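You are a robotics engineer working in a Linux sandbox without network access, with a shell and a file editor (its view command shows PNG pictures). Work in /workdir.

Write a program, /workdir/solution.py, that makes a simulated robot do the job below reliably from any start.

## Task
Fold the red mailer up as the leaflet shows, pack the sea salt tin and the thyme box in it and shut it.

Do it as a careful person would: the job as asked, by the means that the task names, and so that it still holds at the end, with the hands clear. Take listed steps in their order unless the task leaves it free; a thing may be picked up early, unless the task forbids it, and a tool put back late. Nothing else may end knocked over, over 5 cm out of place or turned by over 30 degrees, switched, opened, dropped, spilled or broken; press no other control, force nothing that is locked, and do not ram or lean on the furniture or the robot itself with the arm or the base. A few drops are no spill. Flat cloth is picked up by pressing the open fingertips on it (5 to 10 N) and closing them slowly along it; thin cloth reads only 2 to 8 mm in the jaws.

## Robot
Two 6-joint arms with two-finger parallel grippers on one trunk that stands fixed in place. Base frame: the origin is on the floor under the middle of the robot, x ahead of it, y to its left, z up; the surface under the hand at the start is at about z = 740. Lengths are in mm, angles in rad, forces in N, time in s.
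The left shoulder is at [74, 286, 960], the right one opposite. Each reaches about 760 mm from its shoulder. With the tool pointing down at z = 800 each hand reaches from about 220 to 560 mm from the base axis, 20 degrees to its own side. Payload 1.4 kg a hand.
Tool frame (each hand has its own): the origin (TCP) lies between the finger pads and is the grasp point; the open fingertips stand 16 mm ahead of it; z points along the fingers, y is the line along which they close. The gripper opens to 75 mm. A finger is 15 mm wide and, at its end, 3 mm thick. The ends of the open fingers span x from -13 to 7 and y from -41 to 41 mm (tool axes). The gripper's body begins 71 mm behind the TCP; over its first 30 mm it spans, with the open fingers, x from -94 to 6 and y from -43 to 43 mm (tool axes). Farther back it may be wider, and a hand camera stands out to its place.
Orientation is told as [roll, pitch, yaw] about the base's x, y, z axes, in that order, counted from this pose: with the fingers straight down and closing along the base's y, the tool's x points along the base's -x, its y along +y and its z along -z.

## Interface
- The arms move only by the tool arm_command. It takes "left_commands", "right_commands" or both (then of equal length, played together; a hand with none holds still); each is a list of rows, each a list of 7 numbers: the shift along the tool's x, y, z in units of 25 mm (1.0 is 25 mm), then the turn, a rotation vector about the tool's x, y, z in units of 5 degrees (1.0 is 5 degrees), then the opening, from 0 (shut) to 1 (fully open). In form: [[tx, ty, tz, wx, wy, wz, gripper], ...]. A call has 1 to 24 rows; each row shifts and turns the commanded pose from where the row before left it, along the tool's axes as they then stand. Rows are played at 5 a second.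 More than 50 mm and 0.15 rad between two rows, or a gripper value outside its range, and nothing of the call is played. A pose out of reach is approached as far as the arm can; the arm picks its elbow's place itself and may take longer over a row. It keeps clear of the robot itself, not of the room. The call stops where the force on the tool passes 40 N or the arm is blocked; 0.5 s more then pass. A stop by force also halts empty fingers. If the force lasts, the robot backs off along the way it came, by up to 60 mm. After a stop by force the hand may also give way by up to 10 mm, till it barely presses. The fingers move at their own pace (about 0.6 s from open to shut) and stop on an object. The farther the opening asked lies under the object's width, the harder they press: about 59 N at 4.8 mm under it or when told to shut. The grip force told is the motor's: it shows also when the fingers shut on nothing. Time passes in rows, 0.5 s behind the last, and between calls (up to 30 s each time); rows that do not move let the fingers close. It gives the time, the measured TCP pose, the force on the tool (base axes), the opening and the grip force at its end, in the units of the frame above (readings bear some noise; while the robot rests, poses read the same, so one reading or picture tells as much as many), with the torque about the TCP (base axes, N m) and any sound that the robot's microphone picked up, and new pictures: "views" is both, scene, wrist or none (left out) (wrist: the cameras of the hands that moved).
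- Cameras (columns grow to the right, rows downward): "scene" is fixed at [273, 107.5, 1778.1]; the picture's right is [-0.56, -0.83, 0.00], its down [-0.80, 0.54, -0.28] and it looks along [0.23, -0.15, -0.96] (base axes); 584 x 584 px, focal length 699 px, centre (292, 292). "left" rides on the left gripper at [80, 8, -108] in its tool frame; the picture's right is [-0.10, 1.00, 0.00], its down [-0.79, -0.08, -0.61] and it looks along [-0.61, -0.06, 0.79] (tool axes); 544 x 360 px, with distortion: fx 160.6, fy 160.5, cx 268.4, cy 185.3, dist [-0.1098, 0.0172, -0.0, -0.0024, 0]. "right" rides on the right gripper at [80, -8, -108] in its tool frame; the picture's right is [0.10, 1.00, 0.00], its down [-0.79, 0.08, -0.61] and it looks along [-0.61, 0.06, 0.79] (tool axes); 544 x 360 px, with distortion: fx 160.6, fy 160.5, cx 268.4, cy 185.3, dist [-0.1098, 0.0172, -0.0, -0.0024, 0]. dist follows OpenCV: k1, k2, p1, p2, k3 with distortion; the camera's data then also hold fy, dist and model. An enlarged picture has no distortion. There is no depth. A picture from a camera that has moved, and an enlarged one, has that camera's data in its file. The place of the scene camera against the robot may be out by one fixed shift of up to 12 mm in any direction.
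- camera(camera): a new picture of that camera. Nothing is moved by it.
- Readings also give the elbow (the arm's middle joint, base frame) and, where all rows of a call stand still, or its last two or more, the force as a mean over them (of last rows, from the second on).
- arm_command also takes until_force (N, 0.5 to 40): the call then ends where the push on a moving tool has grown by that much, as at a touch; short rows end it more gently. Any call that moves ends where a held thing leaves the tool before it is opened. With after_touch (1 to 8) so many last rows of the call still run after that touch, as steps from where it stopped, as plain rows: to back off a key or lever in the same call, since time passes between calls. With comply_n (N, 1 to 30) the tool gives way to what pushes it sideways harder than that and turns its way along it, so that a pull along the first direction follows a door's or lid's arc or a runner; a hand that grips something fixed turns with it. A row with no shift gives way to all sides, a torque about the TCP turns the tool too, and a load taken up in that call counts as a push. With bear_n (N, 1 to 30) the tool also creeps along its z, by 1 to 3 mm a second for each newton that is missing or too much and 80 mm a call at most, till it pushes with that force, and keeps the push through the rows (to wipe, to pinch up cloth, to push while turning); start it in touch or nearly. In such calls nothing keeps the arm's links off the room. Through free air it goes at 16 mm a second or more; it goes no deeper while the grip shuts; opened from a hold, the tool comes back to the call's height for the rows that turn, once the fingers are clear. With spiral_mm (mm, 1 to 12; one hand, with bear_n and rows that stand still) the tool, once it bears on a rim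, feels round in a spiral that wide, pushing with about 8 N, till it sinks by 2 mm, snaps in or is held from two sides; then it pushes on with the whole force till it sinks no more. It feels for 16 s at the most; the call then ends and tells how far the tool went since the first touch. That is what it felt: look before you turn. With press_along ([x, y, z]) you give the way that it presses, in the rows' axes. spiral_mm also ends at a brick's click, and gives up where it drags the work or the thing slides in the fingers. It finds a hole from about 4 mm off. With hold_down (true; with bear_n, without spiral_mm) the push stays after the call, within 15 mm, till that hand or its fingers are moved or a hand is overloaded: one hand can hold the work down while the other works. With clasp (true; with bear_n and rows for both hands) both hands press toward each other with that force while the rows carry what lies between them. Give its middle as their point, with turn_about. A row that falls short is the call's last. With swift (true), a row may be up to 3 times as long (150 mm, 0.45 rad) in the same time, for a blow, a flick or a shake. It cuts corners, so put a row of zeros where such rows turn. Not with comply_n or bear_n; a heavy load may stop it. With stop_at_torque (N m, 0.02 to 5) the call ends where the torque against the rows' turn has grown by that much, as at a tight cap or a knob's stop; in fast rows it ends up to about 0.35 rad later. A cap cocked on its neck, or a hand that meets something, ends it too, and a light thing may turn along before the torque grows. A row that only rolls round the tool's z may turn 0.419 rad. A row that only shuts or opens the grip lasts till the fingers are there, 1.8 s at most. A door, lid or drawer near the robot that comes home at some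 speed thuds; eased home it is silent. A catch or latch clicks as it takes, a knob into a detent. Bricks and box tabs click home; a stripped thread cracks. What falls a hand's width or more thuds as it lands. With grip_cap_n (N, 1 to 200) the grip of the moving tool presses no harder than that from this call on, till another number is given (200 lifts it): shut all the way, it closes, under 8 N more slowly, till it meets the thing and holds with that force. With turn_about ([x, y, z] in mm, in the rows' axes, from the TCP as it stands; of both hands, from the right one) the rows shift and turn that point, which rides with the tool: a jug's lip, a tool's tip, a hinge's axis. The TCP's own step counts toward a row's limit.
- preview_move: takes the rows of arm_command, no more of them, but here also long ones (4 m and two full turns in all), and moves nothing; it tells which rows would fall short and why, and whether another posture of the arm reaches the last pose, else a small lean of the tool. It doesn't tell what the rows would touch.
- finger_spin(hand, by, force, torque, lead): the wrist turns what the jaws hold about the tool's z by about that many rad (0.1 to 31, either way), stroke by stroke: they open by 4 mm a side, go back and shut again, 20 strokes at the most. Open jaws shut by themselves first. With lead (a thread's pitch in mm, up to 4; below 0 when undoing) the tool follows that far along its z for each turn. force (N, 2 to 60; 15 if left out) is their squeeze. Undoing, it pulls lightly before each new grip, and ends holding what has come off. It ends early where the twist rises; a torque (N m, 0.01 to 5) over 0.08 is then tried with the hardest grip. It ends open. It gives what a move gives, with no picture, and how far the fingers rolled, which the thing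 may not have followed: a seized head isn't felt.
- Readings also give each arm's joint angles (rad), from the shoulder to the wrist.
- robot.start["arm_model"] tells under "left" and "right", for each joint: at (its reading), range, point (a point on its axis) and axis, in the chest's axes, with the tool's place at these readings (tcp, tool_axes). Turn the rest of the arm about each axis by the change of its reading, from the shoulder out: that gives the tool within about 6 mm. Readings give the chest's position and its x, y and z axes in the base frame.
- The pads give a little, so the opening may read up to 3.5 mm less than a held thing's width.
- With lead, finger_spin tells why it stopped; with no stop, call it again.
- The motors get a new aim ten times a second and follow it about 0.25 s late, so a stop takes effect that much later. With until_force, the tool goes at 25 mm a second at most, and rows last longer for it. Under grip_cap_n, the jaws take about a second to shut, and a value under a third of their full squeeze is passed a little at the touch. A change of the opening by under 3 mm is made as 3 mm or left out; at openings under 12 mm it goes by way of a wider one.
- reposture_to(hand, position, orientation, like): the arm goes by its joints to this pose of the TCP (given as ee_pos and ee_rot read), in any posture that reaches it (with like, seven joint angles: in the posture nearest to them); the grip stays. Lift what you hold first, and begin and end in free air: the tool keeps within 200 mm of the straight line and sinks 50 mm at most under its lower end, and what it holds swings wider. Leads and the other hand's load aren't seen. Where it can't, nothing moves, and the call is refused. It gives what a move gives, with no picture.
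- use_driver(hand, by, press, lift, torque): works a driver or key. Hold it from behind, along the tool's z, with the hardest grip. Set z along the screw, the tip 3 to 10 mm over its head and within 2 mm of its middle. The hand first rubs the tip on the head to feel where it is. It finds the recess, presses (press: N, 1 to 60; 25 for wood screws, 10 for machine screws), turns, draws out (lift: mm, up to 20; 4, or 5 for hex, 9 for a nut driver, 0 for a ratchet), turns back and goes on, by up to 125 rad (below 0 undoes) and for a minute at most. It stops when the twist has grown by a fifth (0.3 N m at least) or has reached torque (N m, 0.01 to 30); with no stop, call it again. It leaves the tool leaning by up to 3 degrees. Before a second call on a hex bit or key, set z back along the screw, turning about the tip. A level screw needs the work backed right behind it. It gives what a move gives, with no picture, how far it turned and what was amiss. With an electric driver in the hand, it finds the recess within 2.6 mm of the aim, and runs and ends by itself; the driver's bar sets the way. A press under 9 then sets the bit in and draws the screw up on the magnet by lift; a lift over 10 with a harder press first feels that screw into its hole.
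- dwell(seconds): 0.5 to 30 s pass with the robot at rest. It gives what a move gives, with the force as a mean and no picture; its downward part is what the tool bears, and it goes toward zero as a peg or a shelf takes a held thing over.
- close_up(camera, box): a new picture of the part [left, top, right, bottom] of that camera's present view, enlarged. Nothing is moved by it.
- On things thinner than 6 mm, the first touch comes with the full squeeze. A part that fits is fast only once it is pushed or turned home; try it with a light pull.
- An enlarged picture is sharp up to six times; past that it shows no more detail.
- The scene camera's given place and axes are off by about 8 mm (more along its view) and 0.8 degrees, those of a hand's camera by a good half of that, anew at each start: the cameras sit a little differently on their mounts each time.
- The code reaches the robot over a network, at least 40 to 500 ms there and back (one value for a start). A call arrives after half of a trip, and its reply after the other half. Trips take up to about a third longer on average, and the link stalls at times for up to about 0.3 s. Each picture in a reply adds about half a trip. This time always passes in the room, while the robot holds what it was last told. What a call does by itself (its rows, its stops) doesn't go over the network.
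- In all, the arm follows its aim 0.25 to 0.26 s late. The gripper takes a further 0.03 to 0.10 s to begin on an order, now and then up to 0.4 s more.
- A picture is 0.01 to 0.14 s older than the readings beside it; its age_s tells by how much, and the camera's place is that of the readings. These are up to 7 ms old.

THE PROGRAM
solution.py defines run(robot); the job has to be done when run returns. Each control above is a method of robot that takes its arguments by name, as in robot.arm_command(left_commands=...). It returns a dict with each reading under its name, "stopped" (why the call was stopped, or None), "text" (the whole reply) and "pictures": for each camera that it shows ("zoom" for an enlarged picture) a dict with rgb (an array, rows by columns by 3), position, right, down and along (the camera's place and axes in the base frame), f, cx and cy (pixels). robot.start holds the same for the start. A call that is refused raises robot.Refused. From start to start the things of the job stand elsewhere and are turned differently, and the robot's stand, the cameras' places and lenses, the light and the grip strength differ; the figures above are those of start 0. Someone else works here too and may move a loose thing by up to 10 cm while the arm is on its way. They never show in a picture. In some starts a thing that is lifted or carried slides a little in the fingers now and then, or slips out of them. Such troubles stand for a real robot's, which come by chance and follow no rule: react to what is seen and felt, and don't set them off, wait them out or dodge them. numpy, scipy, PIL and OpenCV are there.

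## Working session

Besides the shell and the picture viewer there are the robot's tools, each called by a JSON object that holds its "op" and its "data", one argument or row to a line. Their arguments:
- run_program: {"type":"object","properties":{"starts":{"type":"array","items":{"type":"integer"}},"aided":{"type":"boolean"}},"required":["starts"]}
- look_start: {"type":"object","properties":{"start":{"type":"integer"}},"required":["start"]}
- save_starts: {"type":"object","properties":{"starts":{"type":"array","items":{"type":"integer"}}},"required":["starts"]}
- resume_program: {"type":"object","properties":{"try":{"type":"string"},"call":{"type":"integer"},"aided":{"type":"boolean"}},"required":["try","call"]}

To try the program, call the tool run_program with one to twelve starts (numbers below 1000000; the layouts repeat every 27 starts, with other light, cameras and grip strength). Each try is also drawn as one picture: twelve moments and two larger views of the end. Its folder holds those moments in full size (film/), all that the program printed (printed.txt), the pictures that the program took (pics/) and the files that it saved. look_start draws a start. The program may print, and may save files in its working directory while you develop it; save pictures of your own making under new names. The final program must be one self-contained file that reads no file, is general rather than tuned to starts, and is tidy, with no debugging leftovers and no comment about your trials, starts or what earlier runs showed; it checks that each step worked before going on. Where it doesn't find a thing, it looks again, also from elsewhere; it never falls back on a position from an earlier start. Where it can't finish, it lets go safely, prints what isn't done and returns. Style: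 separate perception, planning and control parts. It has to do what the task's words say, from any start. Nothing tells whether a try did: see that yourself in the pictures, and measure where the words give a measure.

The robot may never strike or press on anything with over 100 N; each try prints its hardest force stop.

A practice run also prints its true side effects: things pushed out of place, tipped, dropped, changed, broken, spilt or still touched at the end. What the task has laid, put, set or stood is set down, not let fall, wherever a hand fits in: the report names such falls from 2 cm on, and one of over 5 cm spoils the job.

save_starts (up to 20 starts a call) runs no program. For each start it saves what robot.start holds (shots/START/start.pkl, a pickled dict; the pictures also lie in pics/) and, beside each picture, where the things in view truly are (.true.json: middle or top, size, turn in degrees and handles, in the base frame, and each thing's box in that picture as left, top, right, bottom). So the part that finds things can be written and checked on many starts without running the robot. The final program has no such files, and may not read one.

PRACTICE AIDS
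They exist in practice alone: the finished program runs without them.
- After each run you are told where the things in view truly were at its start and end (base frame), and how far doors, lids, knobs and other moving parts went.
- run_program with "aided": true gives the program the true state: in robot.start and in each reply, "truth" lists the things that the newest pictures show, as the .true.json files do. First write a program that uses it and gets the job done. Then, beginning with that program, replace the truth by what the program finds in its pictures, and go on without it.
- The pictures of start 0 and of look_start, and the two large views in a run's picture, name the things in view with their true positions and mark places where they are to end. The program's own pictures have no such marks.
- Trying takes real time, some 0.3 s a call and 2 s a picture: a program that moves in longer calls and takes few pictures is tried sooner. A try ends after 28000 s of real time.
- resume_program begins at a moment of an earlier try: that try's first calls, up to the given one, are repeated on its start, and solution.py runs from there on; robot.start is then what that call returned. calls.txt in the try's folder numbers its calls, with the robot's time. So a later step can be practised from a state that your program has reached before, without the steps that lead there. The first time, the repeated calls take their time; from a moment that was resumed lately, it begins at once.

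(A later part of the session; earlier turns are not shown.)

```bash
cd /workdir; cat src/blank.py src/see.py
```

```text
# ---------------------------------------------------------------- the mailer
# Mailer frame: origin under the middle of its floor, u to the right, v toward the lid, w up.

COUNTER = 740.0
BOARD = 3.0
HALF_DEPTH = 52.5

# name: (parent, point on the crease, direction of the crease, outline), all in the flat blank.
CENTRAL = {
    'floor': (None, None, None, [(88.2, -52.5), (88.2, 52.5)]),
    'front': ('floor', (0, -52.5), (-1, 0), [(0, -101.6), (6, -103.4), (9.7, -107.3), (11, -112.5),
                                            (85, -112.5), (85, -52.5)]),
    'back': ('floor', (0, 52.5), (1, 0), [(85, 52.5), (85, 113.6)]),
    'lid': ('back', (0, 113.6), (1, 0), [(77, 113.6), (77, 215.2)]),
    'tuck': ('lid', (0, 215.2), (1, 0), [(72.1, 215.2), (72.1, 247.6), (70.5, 255.5), (66.3, 262.2),
                                        (58.4, 267.6), (50.2, 269.2)]),
}
LATERAL = {
    'outer': ('floor', (88.2, 0), (0, -1), [(88.2, -52.3), (93.3, -53.7), (149.3, -53.7), (149.3, 53.7),
                                           (93.3, 53.7), (88.2, 52.3)]),
    'top': ('outer', (149.3, 0), (0, -1), [(149.3, -49.4), (156, -49.1), (156, 49.1), (149.3, 49.4)]),
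    'inner': ('top', (156, 0), (0, -1), [(156, -49.1), (214, -46.4), (214, 46.4), (156, 49.1)]),
    'front_ear': ('front', (85, 0), (0, -1), [(85, -110.6), (107.3, -109.3), (132.6, -94.9), (132.6, -59.6),
                                             (128.8, -55.8), (85, -55.8)]),
    'back_ear': ('back', (85, 0), (0, -1), [(85, 55.8), (128.8, 55.8), (132.6, 59.6), (132.6, 94.9),
                                           (107.3, 109.3), (85, 110.6)]),
    'wing': ('lid', (77, 0), (0, -1), [(77, 116.3), (85.5, 117.4), (94.3, 121), (103.3, 127.4), (110.8, 134.6),
                                      (120, 146), (128.1, 158.4), (128.1, 189.5), (77, 208)]),
}


def all_panels():
    """Both halves of the blank; the panels of the sides are named (name, -1) and (name, 1)."""
    panels = {}
    for name, (parent, point, axis, half) in CENTRAL.items():
        outline = half + [(-u, v) for u, v in half[::-1] if u]
        panels[name] = (parent, point, axis, np.array(outline, float))
    for name, (parent, point, axis, outline) in LATERAL.items():
        for s in (-1, 1):
            panels[name, s] = (parent if parent in CENTRAL else (parent, s), (s * point[0], 0), (0, s * axis[1]),
                               np.array([(s * u, v) for u, v in outline[::s]], float))
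    return panels


PANELS = all_panels()
HINGES = list(PANELS)[1:]
FREEDOMS = ['x', 'y', 'lift', 'yaw', 'tip', 'roll'] + HINGES
FLAT = dict.fromkeys(FREEDOMS, 0.0)


def place(x, y, yaw):
    return pose(turn(Z, yaw), [x, y, COUNTER])


def footing(state):
    return place(state['x'], state['y'], state['yaw'])


def frame(state):
    """The pose of the mailer's floor. A half-made mailer may tip about its back or front crease."""
    tilt = rotvec(np.radians([-state['tip'], state['roll'], 0]))
    return footing(state) @ shift(state['lift'] * Z) @ about(np.copysign(HALF_DEPTH, state['tip']) * Y, tilt)


def panel_poses(angles):
    """For each panel the pose that takes it from the flat blank to its folded place (angles in degrees)."""
    poses = {'floor': np.eye(4)}
    for name in HINGES:
        parent, point, axis, _ = PANELS[name]
        poses[name] = poses[parent] @ about((*point, BOARD / 2), turn((*axis, 0), angles.get(name, 0)))
    return poses


def border_points(spacing=5):
    """Points round all panels of the blank: panel number, place, outward normal, and whether on a cut edge."""
    rows = []
    outlines = [panel[3].astype(np.float32) for panel in PANELS.values()]
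    for number, outline in enumerate(outlines):
        for a, b in zip(outline, np.roll(outline, -1, 0)):
            count = int(np.linalg.norm(b - a) / spacing)
            normal = unit([b[1] - a[1], a[0] - b[0]])
            for point in a + np.outer(np.arange(count) + 0.5, b - a) / max(count, 1):
                cut = all(cv2.pointPolygonTest(other, tuple(point + normal), False) < 0 for other in outlines)
                on_tab = abs(point[0]) > 213 and 14 < abs(point[1]) < 40
                if not on_tab:
                    rows.append((number, (*point, BOARD / 2), (*normal, 0), cut))
    return [np.array(column) for column in zip(*rows)]


def hangs_on(name, hinge):
    return name is not None and (name == hinge or hangs_on(PANELS[name][0], hinge))


# An item's frame: origin under its middle, y along its length. Its hue weighs red, green and blue.
Item = collections.namedtuple('Item', 'name side width length label hue')
ITEMS = [Item('sea salt tin', -1, 52, 84, (42, 73), (-1, 0, 1)),
         Item('thyme box', 1, 48, 90, (39, 79), (-0.8, 1.2, -0.4))]
ITEM_HEIGHT = 18.0


# ---------------------------------------------------------------- perception

RED = 0.2
BORDER_PANEL, BORDER_POINT, BORDER_NORMAL, BORDER_CUT = border_points()
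MOVED_BY = np.array([[key not in PANELS or hangs_on(name, key) for key in FREEDOMS] for name in PANELS])
SLABS = [np.vstack([np.insert(ConvexHull(panel[3]).equations, 2, 0, 1), (0, 0, -1, 0), (0, 0, 1, -BOARD)])
         for panel in PANELS.values()]


def project(lens, local):
    """Pixels of points given in a camera's axes."""
    x, y = np.moveaxis(local[..., :2] / np.maximum(local[..., 2:], 3), -1, 0)
    if 'dist' in lens:
        k1, k2, p1, p2, _ = lens['dist']
        square = np.minimum(x * x + y * y, 9)
        scale = 1 + k1 * square + k2 * square ** 2 + np.clip(2 * p1 * y + 2 * p2 * x, -0.1, 0.1)
        x, y = x * scale + p2 * square, y * scale + p1 * square
    return np.stack([lens['cx'] + lens['f'] * x, lens['cy'] + lens.get('fy', lens['f']) * y], -1) - 0.5


def sample(image, pixels):
    """An image at a table of pixels; zero outside it."""
    pixels = np.clip(pixels, -9, 9999).astype(np.float32)
    return cv2.remap(image, pixels[..., 0], pixels[..., 1], cv2.INTER_LINEAR)


def paint(mask, pixels, value=1):
    hull = cv2.convexHull(np.round(np.clip(pixels, -2e4, 2e4) * 8).astype(np.int32))
    cv2.fillConvexPoly(mask, hull, value, cv2.LINE_8, 3)


class View:
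    """A picture, the place of its camera, and which part of it the robot does not hide."""

    SHRINK = 3

    def __init__(self, name, picture, locate, solids):
        self.name, self.lens, self.locate = name, picture, locate
        self.pose = locate()[0]
        self.rgb = cv2.GaussianBlur(picture['rgb'].astype(np.float32), (0, 0), 0.7)
        r, g, b = np.moveaxis(self.rgb, -1, 0)
        self.red = (r - 2 * g + b) / (r + g + 40)
        self.clear = np.ones_like(r)
        for solid in solids:
            local = apply(inverse(self.pose), solid)
            if np.linalg.norm(local.mean(0)) > 60 and local[:, 2].max() > 10:
                paint(self.clear, project(picture, local), 0)
        self.clear = cv2.erode(self.clear, np.ones((7, 7)), borderValue=0)
        vote = np.where(self.red > RED, 1, -self.clear).astype(np.float32)
        self.vote = cv2.resize(vote, None, fx=1 / self.SHRINK, fy=1 / self.SHRINK, interpolation=cv2.INTER_AREA)

    def pixels(self, points):
        return project(self.lens, apply(inverse(self.pose), points))

    def colours(self, points):
        """Logarithms of red, green and blue at a table of points; nan where the view does not show them."""
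        pixels = self.pixels(points)
        seen = (sample(self.clear, pixels) > 0.9) & ((points - self.pose[:3, 3]) @ self.pose[:3, 2] > 20)
        return np.where(seen[..., None], np.log(sample(self.rgb, pixels) + 12), np.nan)


def climb(score, start, steps, rounds):
    """Pattern search: better the entries of a dict one at a time, with steps that halve each round."""
    best, top = dict(start), score(start)
    for level in range(rounds):
        for _ in range(4):
            before = top
            for key, sign in itertools.product(steps, (1, -1)):
                while (value := score(trial := {**best, key: best[key] + sign * steps[key] / 2 ** level})) > top:
                    best, top = trial, value
            if top == before:
                break
    return best, top


@functools.lru_cache(8)
def folded_corners(angles):
    poses = panel_poses(dict(zip(HINGES, angles)))
    parts = [apply(poses[name], np.insert(panel[3], 2, BOARD / 2, 1)) for name, panel in PANELS.items()]
    return np.vstack(parts), np.cumsum([len(part) for part in parts])[:-1]


def footprint(state):
    """The corners of each panel in the base frame."""
    points, cuts = folded_corners(tuple(state[name] for name in HINGES))
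    return np.split(apply(frame(state), points), cuts)


def silhouette(view, state):
    points, cuts = folded_corners(tuple(state[name] for name in HINGES))
    mask = np.zeros_like(view.vote)
    for part in np.split((view.pixels(apply(frame(state), points)) + 0.5) / view.SHRINK - 0.5, cuts):
        paint(mask, part)
    return mask


def overlap(views, state):
    """Red pixels, less others, inside the outline that the mailer would have."""
    return sum(float(np.vdot(silhouette(view, state), view.vote)) for view in views)


def search_mailer(views, state):
    """The place on the counter, and the turn, at which a mailer folded like this matches the views best."""
    score = functools.partial(overlap, views)
    seeds = [max(({**state, 'x': x, 'y': y, 'yaw': yaw} for x in range(280, 600, 60) for y in range(-270, 300, 60)),
                 key=score) for yaw in range(-180, 180, 20)]
    return max((climb(score, seed, {'x': 24, 'y': 24, 'yaw': 8}, 3) for seed in sorted(seeds, key=score)[-5:]),
               key=lambda found: found[1])[0]


def first_hit(eye, targets, poses):
    """For rays from the eye: how far before each target the first panel is met; minus infinity for none."""
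    share = np.full(len(targets), np.inf)
    for panel, faces in zip(poses, SLABS):
        faces = faces @ inverse(panel)
        rates = (targets - eye) @ faces[:, :3].T + 1e-9
        along = -(faces[:, :3] @ eye + faces[:, 3]) / rates
        enters, leaves = np.where(rates < 0, along, 0).max(1), np.where(rates > 0, along, np.inf).min(1)
        share = np.where(enters < leaves, np.minimum(share, enters), share)
    return (1 - share) * np.linalg.norm(targets - eye, axis=1)


def border_of(poses):
    """The points round all panels of the folded mailer, their outward normals and those of their panels' faces."""
    rots = poses[BORDER_PANEL, :3, :3]
    return (np.einsum('nij,nj->ni', rots, BORDER_POINT) + poses[BORDER_PANEL, :3, 3],
            np.einsum('nij,nj->ni', rots, BORDER_NORMAL), rots[:, :, 2])


def red_cuts(view, poses):
    """At how many points the view should show the board's pale cut edge, and shows only red."""
    eye, (points, normals, faces) = view.pose[:3, 3], border_of(poses)
    shown = BORDER_CUT & ((normals * unit(eye - points)).sum(1) > 0.7) & (first_hit(eye, points, poses) < 2)
    across = points[:, None] + np.arange(-4, 5)[:, None] * faces[:, None]
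    return (shown & (sample(view.red, view.pixels(across)).min(1) > RED)).sum()


def red_borders(view, poses):
    """Points at which the view should show red ending: their panel numbers, places and outward directions."""
    eye, (points, normals, faces) = view.pose[:3, 3], border_of(poses)
    sight = unit(eye - points)
    aspect = (faces * sight).sum(1)
    facing = np.sign(aspect)[:, None]
    outward = unit(np.cross(np.cross(faces, normals), sight)) * facing
    points = points + BOARD / 2 * np.where(BORDER_CUT[:, None], faces * facing, outward)
    shows_cut = BORDER_CUT & ((normals * sight).sum(1) > 0.55)
    beside = first_hit(eye, points + 3.5 * outward, poses)
    seen = (first_hit(eye, points, poses) < 2) & np.where(shows_cut, beside < -4, np.isinf(beside))
    seen &= np.abs(aspect) > 0.1
    seen &= (sample(view.clear, view.pixels(points)[None])[0] > 0.9) & ((points - eye) @ view.pose[:3, 2] > 30)
    return BORDER_PANEL[seen], points[seen], outward[seen]


def border_offsets(view, points, outward, reach):
    """How far (mm) outside each point the red really ends, nan if not within reach, and the size of a pixel there."""
    grain = 1 / np.linalg.norm(view.pixels(points + outward) - view.pixels(points), axis=1).clip(0.2)
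    scale = np.maximum(1, grain)
    steps = np.arange(-reach - 1.5, reach + 1.6, 0.5)
    pixels = view.pixels(points[:, None] + steps[:, None] * (outward * scale[:, None])[:, None])
    red, clear = sample(view.red, pixels) - RED, sample(view.clear, pixels)
    inner, outer = red[:, 3:-3], red[:, 4:-2]
    ends = (inner > 0) & (outer <= 0) & (red[:, :-6] > 0) & (red[:, 6:] < -0.04) & (clear[:, 6:] > 0.9)
    places = np.where(ends, steps[3:-3] + 0.5 * inner / np.maximum(inner - outer, 1e-6), np.inf)
    nearest = places[np.arange(len(places)), np.abs(places).argmin(1)]
    return np.where(np.isinf(nearest), np.nan, nearest * scale), grain


def freedom_twists(state, poses):
    """For each freedom of the mailer, the velocity at the base's origin and the spin that one unit of it gives."""
    pivot = apply(poses[0], np.copysign(HALF_DEPTH, state['tip']) * Y)
    axles = [((state['x'], state['y'], 0), Z), (pivot, -poses[0, :3, 0]), (pivot, poses[0, :3, 1])]
    axles += [(apply(panel, (*PANELS[name][1], BOARD / 2)), panel[:3, :2] @ PANELS[name][2])
              for name, panel in zip(HINGES, poses[1:])]
    return np.vstack([np.eye(3, 6), np.radians([[*np.cross(point, axis), *axis] for point, axis in axles])])


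def fit_mailer(views, state, prior, spreads, reaches, unknown=None):
    """Gauss-Newton fit of the mailer's borders to the views.

    Each view may be a little off. unknown maps camera names to (errors, spreads) that are fitted too, in place.
    Gives the state, and for each view how many points of the border were found and how many were sought.
    """
    unknown = unknown or {}
    jitter = [0.4] * 3 + [1.2] * 3 + [0.5] if unknown else [0.8] * 3 + [2.0] * 3 + [0.4]
    values = {'mailer': np.array([state[key] for key in FREEDOMS], float)}
    means, widths = [[prior[key] for key in FREEDOMS]], [[spreads[key] for key in FREEDOMS]]
    for view in views:
        values[view] = np.zeros(7)
        means.append(np.zeros(7))
        widths.append([0.3] * 6 + [0.5] if view.name == 'scene' else jitter)
    for name, (errors, spread) in unknown.items():
        values[name] = errors
        means.append(errors.copy())
        widths.append(spread)
    means, weights = np.concatenate(means), 1 / np.concatenate(widths) ** 2
    slots = dict(zip(values, np.split(np.arange(len(means)), np.cumsum([len(part) for part in values.values()]))))
    for reach in reaches:
        state = dict(zip(FREEDOMS, values['mailer']))
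        poses = frame(state) @ np.array(list(panel_poses(state).values()))
        twists = freedom_twists(state, poses)
        matrix, pull = np.diag(weights), weights * (means - np.concatenate(list(values.values())))
        tally = np.zeros((len(views), 2))
        for number, view in enumerate(views):
            camera, effects = view.locate()
            view.pose = camera @ nudge(values[view])
            panels, points, outward = red_borders(view, poses)
            if not len(points):
                continue
            offsets, grain = border_offsets(view, points, outward, reach)
            offsets -= values[view][6] * grain
            noise = np.hypot(0.3 + reach / 6, grain / 2)
            trust = np.nan_to_num(1 / (1 + (offsets / noise / 2) ** 2) ** 2) / noise ** 2
            by_mailer = np.hstack([outward, np.cross(points, outward)]) @ twists.T * MOVED_BY[panels]
            by_camera = -np.hstack([outward, np.cross(points - camera[:3, 3], outward)])
            columns = [by_mailer, by_camera @ nudge_effects(camera), grain[:, None]]
            used = [*slots['mailer'], *slots[view]]
            if view.name in unknown:
                columns.append(by_camera @ effects)
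                used += list(slots[view.name])
            slopes = np.hstack(columns)
            matrix[np.ix_(used, used)] += slopes.T @ (slopes * trust[:, None])
            pull[used] += slopes.T @ (trust * np.nan_to_num(offsets))
            tally[number] = (np.abs(offsets) < 2 * noise).sum(), len(offsets)
        change = np.linalg.solve(matrix, pull)
        for key, part in values.items():
            part += change[slots[key]]
    return dict(zip(FREEDOMS, values['mailer'])), tally


def support(views, state):
    """Points of the mailer's border that the views bear out, less a part of those that they do not."""
    poses = frame(state) @ np.array(list(panel_poses(state).values()))
    total = 0
    for view in views:
        _, points, outward = red_borders(view, poses)
        total -= red_cuts(view, poses)
        if len(points):
            offsets, grain = border_offsets(view, points, outward, 3)
            total += (np.nan_to_num(np.exp(-(offsets / np.hypot(1.5, 1.5 * grain)) ** 2)) - 0.2).sum()
    return total


def refine_mailer(views, state, locked):
    """The best fit near a state, and how many points of its border were found and sought."""
    spreads = {**dict.fromkeys(FREEDOMS, 3), 'x': 8, 'y': 8, **dict.fromkeys([*locked, 'lift', 'roll', 'tip'], 0.3)}
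    prior = {**state, **locked, 'lift': 0, 'roll': 0, 'tip': 0}
    if abs(state['tip']) > 2:
        spreads['tip'], spreads['roll'], prior['tip'] = 4, 1, state['tip']
    state, tally = fit_mailer(views, state, prior, spreads, (8, 6, 4, 3, 2, 2))
    return state, *tally.sum(0)


def track_mailer(views, last, expected, locked, radius=0):
    """The mailer's state, from the last one, the changes expected since and the creases that are locked.

    It is sought within a radius of where it should be. Gives None if the views do not bear the result out.
    """
    guess = {**last, **expected, **locked}
    loose = [key for key in HINGES if key in expected and key not in locked]
    steps = {key: step for key, step in dict(x=8, y=8, yaw=4, tip=4, back=6, lid=6).items() if key not in locked}

    def score(state):
        return overlap(views, state) - 0.5 * sum(abs(state[key] - guess[key]) for key in HINGES)

    def improve(state):
        offsets = range(-radius, radius + 1, 40)
        state = max(({**state, 'x': state['x'] + x, 'y': state['y'] + y} for x in offsets for y in offsets), key=score)
        for _ in range(2):
            state = climb(score, state, steps, 2)[0]
            for key in loose:
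                state = max([state] + [{**state, key: angle} for angle in range(-20, 151, 10)], key=score)
        return climb(score, state, {**steps, **dict.fromkeys(loose, 8)}, 3)[0]

    rough = max((improve({**{key: guess[key] + share * (last[key] - guess[key]) for key in guess}, **locked})
                 for share in ((0, 0.5, 1) if expected else (0,))), key=score)
    state = max((refine_mailer(views, start, locked) for start in (rough, guess)), key=lambda fit: 2 * fit[1] - fit[2])[0]
    state = refine_mailer(views, state, locked)[0]
    for key in loose:
        low, high = min(last[key] - 8, state[key] - 24), max(last[key] + 8, state[key] + 24)
        options = [state] + [{**state, key: angle} for angle in np.arange(low, high, 4)]
        state = max(options, key=lambda option: support(views, option) - min(3, abs(option[key] - state[key]) / 5))
    state, found, sought = refine_mailer(views, state, locked)
    return state if found > max(60, 0.65 * sought) else None
```

```bash
cd /workdir; cat src/see2.py src/ctl.py src/eyes.py
```

```text
def ground(cell, height):
    """A table of points at a height over the counter and its surroundings."""
    return np.stack(np.meshgrid(np.arange(100, 900, cell), np.arange(-640, 640, cell), COUNTER + height,
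                                indexing='ij'), -1)[:, :, 0]


CELL = 4
MAP = ground(CELL, 0)


def mosaic(views, points):
    """The views' median colour at the points, each view's counted from the counter's own; zero where none sees."""
    counter = ground(20, 0)[12:28, 14:50]
    layers = []
    for view in views:
        colours = view.colours(counter).reshape(-1, 3)
        colours = colours[colours[:, 0] - colours[:, 1] < 0.3]
        if len(colours) > 20:
            layers.append(view.colours(points) - np.median(colours, 0))
    return np.ma.median(np.ma.masked_invalid(layers or [np.nan * points]), 0).filled(0).astype(np.float32)


def label_border(item):
    """Points along the four sides of an item's label, and their outward normals."""
    half, along = np.array([*item.label, 0]) / 2, np.linspace(-0.85, 0.85, 12)[:, None]
    normals = np.array([X, Y, -X, -Y])[:, None]
    return (normals + along * np.cross(Z, normals)) * half + ITEM_HEIGHT * Z, normals


def label_contrast(views, item, where, widths):
    """For each side of the label, how clearly the views show it brighter than its rim (1 at best)."""
    points, normals = label_border(item)
    steps = np.hstack([np.repeat(normals * width, points.shape[1], 1) for width in widths])
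    points = np.tile(points, (1, len(widths), 1))
    pairs = apply(where, np.vstack([points - steps, points + steps]))
    contrast = np.hstack([np.zeros((4, 4))]
                         + [np.subtract(*np.split(view.colours(pairs)[..., 0], 2)) for view in views])
    return np.nansum(np.tanh(2 * contrast), 1) / np.isfinite(contrast).sum(1)


def fit_item(views, item, where, steps):
    """The pose near a guess at which the item's label shows best, and how clearly it does."""
    def moved(change):
        return where @ pose(turn(Z, change.get('yaw', 0)) @ turn(X, change.get('pitch', 0)),
                            [change.get(key, 0) for key in 'xyz'])

    def clarity(change, widths=(0.7, 1.5, 2.5)):
        return label_contrast(views, item, moved(change), widths).mean()

    grid = [{**dict.fromkeys(steps, 0), 'x': x * steps['x'], 'y': y * steps['y']}
            for x in range(-4, 5) for y in range(-5, 6)]
    seeds = sorted(grid, key=functools.partial(clarity, widths=(2, 3, 4)))[-4:]
    change, best = max((climb(clarity, seed, steps, 4) for seed in seeds), key=lambda found: found[1])
    return moved(change), best


def search_item(view, item):
    """The pose on the counter at which a view best shows a label with a rim of the item's colour, and how well."""
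    points = ground(2.5, ITEM_HEIGHT)
    colours = mosaic([view], points)
    hue = colours @ np.float32(item.hue)
    patch = np.stack(np.mgrid[-55:56:2.5, -55:56:2.5, 0:1], -1)[:, :, 0]
    found = []
    for yaw in range(0, 180, 6):
        local = (patch @ turn(Z, yaw))[..., :2]
        beyond = np.dstack([local, -local]) - np.tile(item.label, 2) / 2
        rim, margin = np.abs(beyond.max(2) - 2.5) < 2, np.abs(beyond.max(2) + 3) < 2
        sides = [(rim & part, margin & part) for part in np.moveaxis(beyond == beyond.max(2, keepdims=True), 2, 0)]
        contrast = np.min([cv2.filter2D(colours[..., 0], -1, b / b.sum() - a / a.sum()) for a, b in sides], 0)
        tint = np.minimum(cv2.filter2D(hue, -1, rim / rim.sum()),
                          cv2.filter2D(hue, -1, rim / rim.sum() - margin / margin.sum()))
        match = np.minimum(contrast, 3 * tint)
        found.append((place(*points.reshape(-1, 3)[match.argmax(), :2], yaw), match.max()))
    return max(found, key=lambda pair: pair[1])


def cell_of(points):
    cells = np.round((points[:, :2] - MAP[0, 0, :2]) / CELL).astype(int)
    return tuple(cells.clip(0, np.subtract(MAP.shape[:2], 1)).T)


def cover(points, margin=0):
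    """The cells of the map within a margin of the points' convex hull."""
    mask = np.ones(MAP.shape[:2], np.uint8)
    paint(mask, (points[:, 1::-1] - MAP[0, 0, 1::-1]) / CELL, 0)
    return room_from(mask == 0) <= margin


def room_from(mask):
    """For each cell of the map, the distance to the nearest cell of the mask."""
    return CELL * cv2.distanceTransform(np.uint8(~mask), cv2.DIST_L2, 5)


def map_counter(views, state, places):
    """The x of the counter's near edge, and the cells taken by things that are no part of the job."""
    colours = cv2.medianBlur(mosaic(views, MAP), 5)
    light = colours.mean(2)
    coloured = np.ptp(colours, axis=2) > 0.25
    profile = np.median(light[:, 60:-60], 1)[:90]
    edge = MAP[2 + np.argmax(profile[4:] - profile[:-4]), 0, 0]
    taken = (cv2.morphologyEx(light.clip(0), cv2.MORPH_TOPHAT, np.ones((41, 1))) > 0.17) | coloured
    taken &= MAP[..., 0] > edge + 16
    for outline in footprint(state):
        taken &= ~cover(outline, 12)
    for where in places:
        taken &= ~cover(where[None, :3, 3], 80)
    count, labels = cv2.connectedComponents(np.uint8(taken))
    return edge, taken & (np.bincount(labels[coloured], minlength=count)[labels] > 30)


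# ---------------------------------------------------------------- control

class Trouble(Exception):
    """Something did not go as planned."""


def steps_between(a, b, length, angle):
    return int(max(np.linalg.norm(a[:3, 3] - b[:3, 3]) / length,
                   np.linalg.norm(rotlog(a[:3, :3].T @ b[:3, :3])) / angle)) + 1


def pace(a, b, count):
    """The shares of a move at which its rows end: even, but shorter as the hand comes down to the counter."""
    top, bottom = apply(a, TIP)[2] - COUNTER, apply(b, TIP)[2] - COUNTER
    shares = [0.0]
    while shares[-1] < 1 - 1e-6:
        height = top + (bottom - top) * shares[-1]
        shares.append(shares[-1] + min(1 / count, max(4, height / 4) / max(top - bottom, 1)))
    return np.array(shares[1:]) / shares[-1]


def within_limits(poses, plan):
    """The plan with each step that is too long for one row cut up."""
    out = []
    for step in plan:
        count = max(steps_between(a, b, 47, 0.145) for a, (b, _) in zip(poses, step))
        out += [[(blend(a, b, k / count), gap) for a, (b, gap) in zip(poses, step)] for k in range(1, count)] + [step]
        poses = [b for b, _ in step]
    return out


class Arm:
    """Turns true poses and forces of one hand into rows, making up for the joints' friction and softness."""

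    def __init__(self, side, start):
        self.side = side
        self.model = ArmModel(side, start)
        self.rows = []
        self.sense = np.zeros(6)
        self.force, self.at = np.zeros(3), TIP
        self.gap = STROKE
        self.read(start)
        self.restart()

    def read(self, reply):
        self.reading = read_pose(reply, self.side)
        self.motors = self.model.kin.solve(self.reading)[0]
        self.width = reply[self.side + '_finger_gap']
        self.felt = np.array(reply[self.side + '_wrist_force'])

    def restart(self):
        """Go on from the measured pose, as the robot does after a stop."""
        self.command = self.reading
        self.sense, self.trim, self.force = np.zeros(6), np.zeros(6), np.zeros(3)
        self.aim = self.pose

    @property
    def pose(self):
        return self.model.true_pose(self.motors, self.sense, self.force, self.at)

    def to(self, goal=None, gap=None, force=(0, 0, 0), at=TIP, step=30.0, rows=1):
        """Queue a straight move; gap and force change evenly along it, or at once if it is to have no rows."""
        goal = self.aim if goal is None else goal
        gap = self.gap if gap is None else gap
        force, at = np.asarray(force, float), np.asarray(at, float)
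        last = self.model.nearest(self.aim, self.at)
        for share in pace(self.aim, goal, max(rows, steps_between(self.aim, goal, step, 0.11))) if rows else ():
            q = self.model.nearest(blend(self.aim, goal, share, at), at)
            self.sense = np.clip(self.sense + (q - last) * 700, -1, 1)
            self.trim = self.trim * np.exp(-np.abs(q - last).max() / 0.3)
            last = q
            order = self.model.order(q, self.sense, self.force + (force - self.force) * share,
                                     self.at + (at - self.at) * share)
            self.queue(self.model.off_the_stand(order + self.trim), self.gap + (gap - self.gap) * share)
        self.aim, self.gap, self.force, self.at = goal, gap, force, at
        return self

    def queue(self, command, gap):
        self.rows.append((command, gap))

    def row(self, command, gap):
        """The robot's row from the pose last asked for to the next."""
        change = inverse(self.command) @ command
        self.command = command
        return [*(change[:3, 3] / 25).tolist(), *(np.degrees(rotlog(change[:3, :3])) / 5).tolist(),
                float(np.clip(gap / STROKE, 0, 1))]

    def miss(self):
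        """How far the tool's working point is from its aim."""
        return apply(self.pose, self.at) - apply(self.aim, self.at)

    def correct(self, gain=0.8):
        """Queue a row that takes up what the joints lack of the aim."""
        q = self.model.nearest(self.aim, self.at)
        lack = q - self.model.joints(self.pose)[0]
        turning = (lack * self.sense < 0.7 * np.abs(lack)) & (np.abs(lack) > 0.004)
        self.sense = np.where(turning, 0.85 * np.sign(lack), self.sense)
        self.trim = self.trim + lack * np.where(turning, 0.4 * gain, gain)
        return self.to(force=self.force, at=self.at)


class Rig:
    """Both arms and the link to the robot."""

    def __init__(self, robot):
        self.robot = robot
        self.arms = {-1: Arm('left', robot.start), 1: Arm('right', robot.start)}
        self.clicks = 0

    def play(self, **options):
        """Send the queued moves of both arms together."""
        busy = [arm for arm in self.arms.values() if arm.rows]
        count = max((len(arm.rows) for arm in busy), default=0)
        plan = [[arm.rows[min(k, len(arm.rows) - 1)] for arm in busy] for k in range(count)]
        for arm in busy:
            arm.rows = []
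        while plan:
            plan = within_limits([arm.command for arm in busy], plan)
            rows = {arm.side + '_commands': [arm.row(*step[n]) for step in plan[:24]] for n, arm in enumerate(busy)}
            reply = self.ask('arm_command', **rows, **options)
            stop = reply['stopped'] or ('a pose was out of reach' if 'out of reach' in reply['text'] else '')
            slip = re.search(r'row (\d+).*left the tool', stop)
            if stop and not slip:
                for arm in busy:
                    arm.restart()
                raise Trouble(stop)
            for arm in busy if slip else ():
                arm.command = arm.reading
            plan = plan[min(int(slip[1]), len(plan) - 1) if slip else 24:]

    def ask(self, control, **arguments):
        """Call one of the robot's controls, and note the readings and sounds that come back."""
        try:
            reply = getattr(self.robot, control)(**arguments)
        except self.robot.Refused as refusal:
            raise Trouble(refusal) from None
        self.clicks += sum(line.count('click') for line in reply['text'].splitlines() if line.startswith('heard'))
        for arm in self.arms.values():
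            if arm.side + '_ee_pos' in reply:
                arm.read(reply)
        return reply

    def settle(self, *arms, within=1.5, tries=4):
        """Play, then correct until the hands are at their aims."""
        self.play()
        for _ in range(tries):
            off = [arm.correct() for arm in arms if np.linalg.norm(arm.miss()) > within]
            if not off:
                break
            self.play()


class Eyes:
    """Takes pictures, and knows where each camera truly is."""

    SCENE_SPREAD = [7] * 3 + [12] * 3

    def __init__(self, rig):
        self.rig = rig
        self.hands = {arm.side: arm for arm in rig.arms.values()}
        self.lenses = rig.robot.start['pictures']
        self.scene_errors = np.zeros(6)

    def locate_scene(self):
        camera = camera_pose(self.lenses['scene']) @ nudge(self.scene_errors)
        return camera, nudge_effects(camera)

    def locator(self, name, picture=None):
        if name == 'scene':
            return self.locate_scene
        arm = self.hands[name]
        motors = arm.model.kin.solve(camera_pose(picture) @ inverse(arm.model.mount))[0] if picture else arm.motors
        return functools.partial(arm.model.camera, motors, arm.sense, arm.force, arm.at)

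    def view(self, name, points=None):
        """A whole picture, or a close-up of some points; None if these are out of the camera's sight."""
        self.rig.play()
        if points is None:
            picture = self.rig.ask('camera', camera=name)['pictures'][name]
        else:
            size = np.array(self.lenses[name]['rgb'].shape[1::-1])
            pixels = project(self.lenses[name], apply(inverse(self.locator(name)()[0]), points))
            low, high = np.clip(pixels.min(0) - 15, 0, size), np.clip(pixels.max(0) + 15, 0, size)
            if (high - low).min() < 35:
                return None
            picture = self.rig.ask('close_up', camera=name, box=[int(n) for n in (*low, *high)])['pictures']['zoom']
        solids = [solid for arm in self.hands.values() for solid in arm.model.solids(arm.pose, arm.width)]
        return View(name, picture, self.locator(name, picture), solids)

    def views(self, points=None, *sides):
        """What the scene camera and the cameras of the hands, or of one, show."""
        names = ['scene'] + [self.rig.arms[s].side for s in sides or self.rig.arms]
        return [view for name in names if (view := self.view(name, points))]

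    def calibrate(self, views):
        """Fit the errors of arms and cameras to views of the flat blank. Gives its state, if all views agree."""
        unknown = {'scene': (self.scene_errors, self.SCENE_SPREAD),
                   **{name: (arm.model.errors, arm.model.SPREAD) for name, arm in self.hands.items()}}
        before = [errors.copy() for errors, _ in unknown.values()]
        guess = search_mailer(views[:3], FLAT)
        spreads = {**dict.fromkeys(FREEDOMS, 0.01), 'x': 30, 'y': 30, 'yaw': 10, **dict.fromkeys(HINGES, 0.1)}
        state, tally = fit_mailer(views, guess, guess, spreads, (40, 30, 24, 16, 10, 6, 4, 3, 2, 2), unknown)
        if (tally[:, 0] + 10 > 0.55 * tally[:, 1]).all() and tally[:, 0].sum() > 0.75 * tally[:, 1].sum():
            for arm in self.hands.values():
                arm.aim = arm.pose
            return state
        for (errors, _), old in zip(unknown.values(), before):
            errors[:] = old
        return None
```

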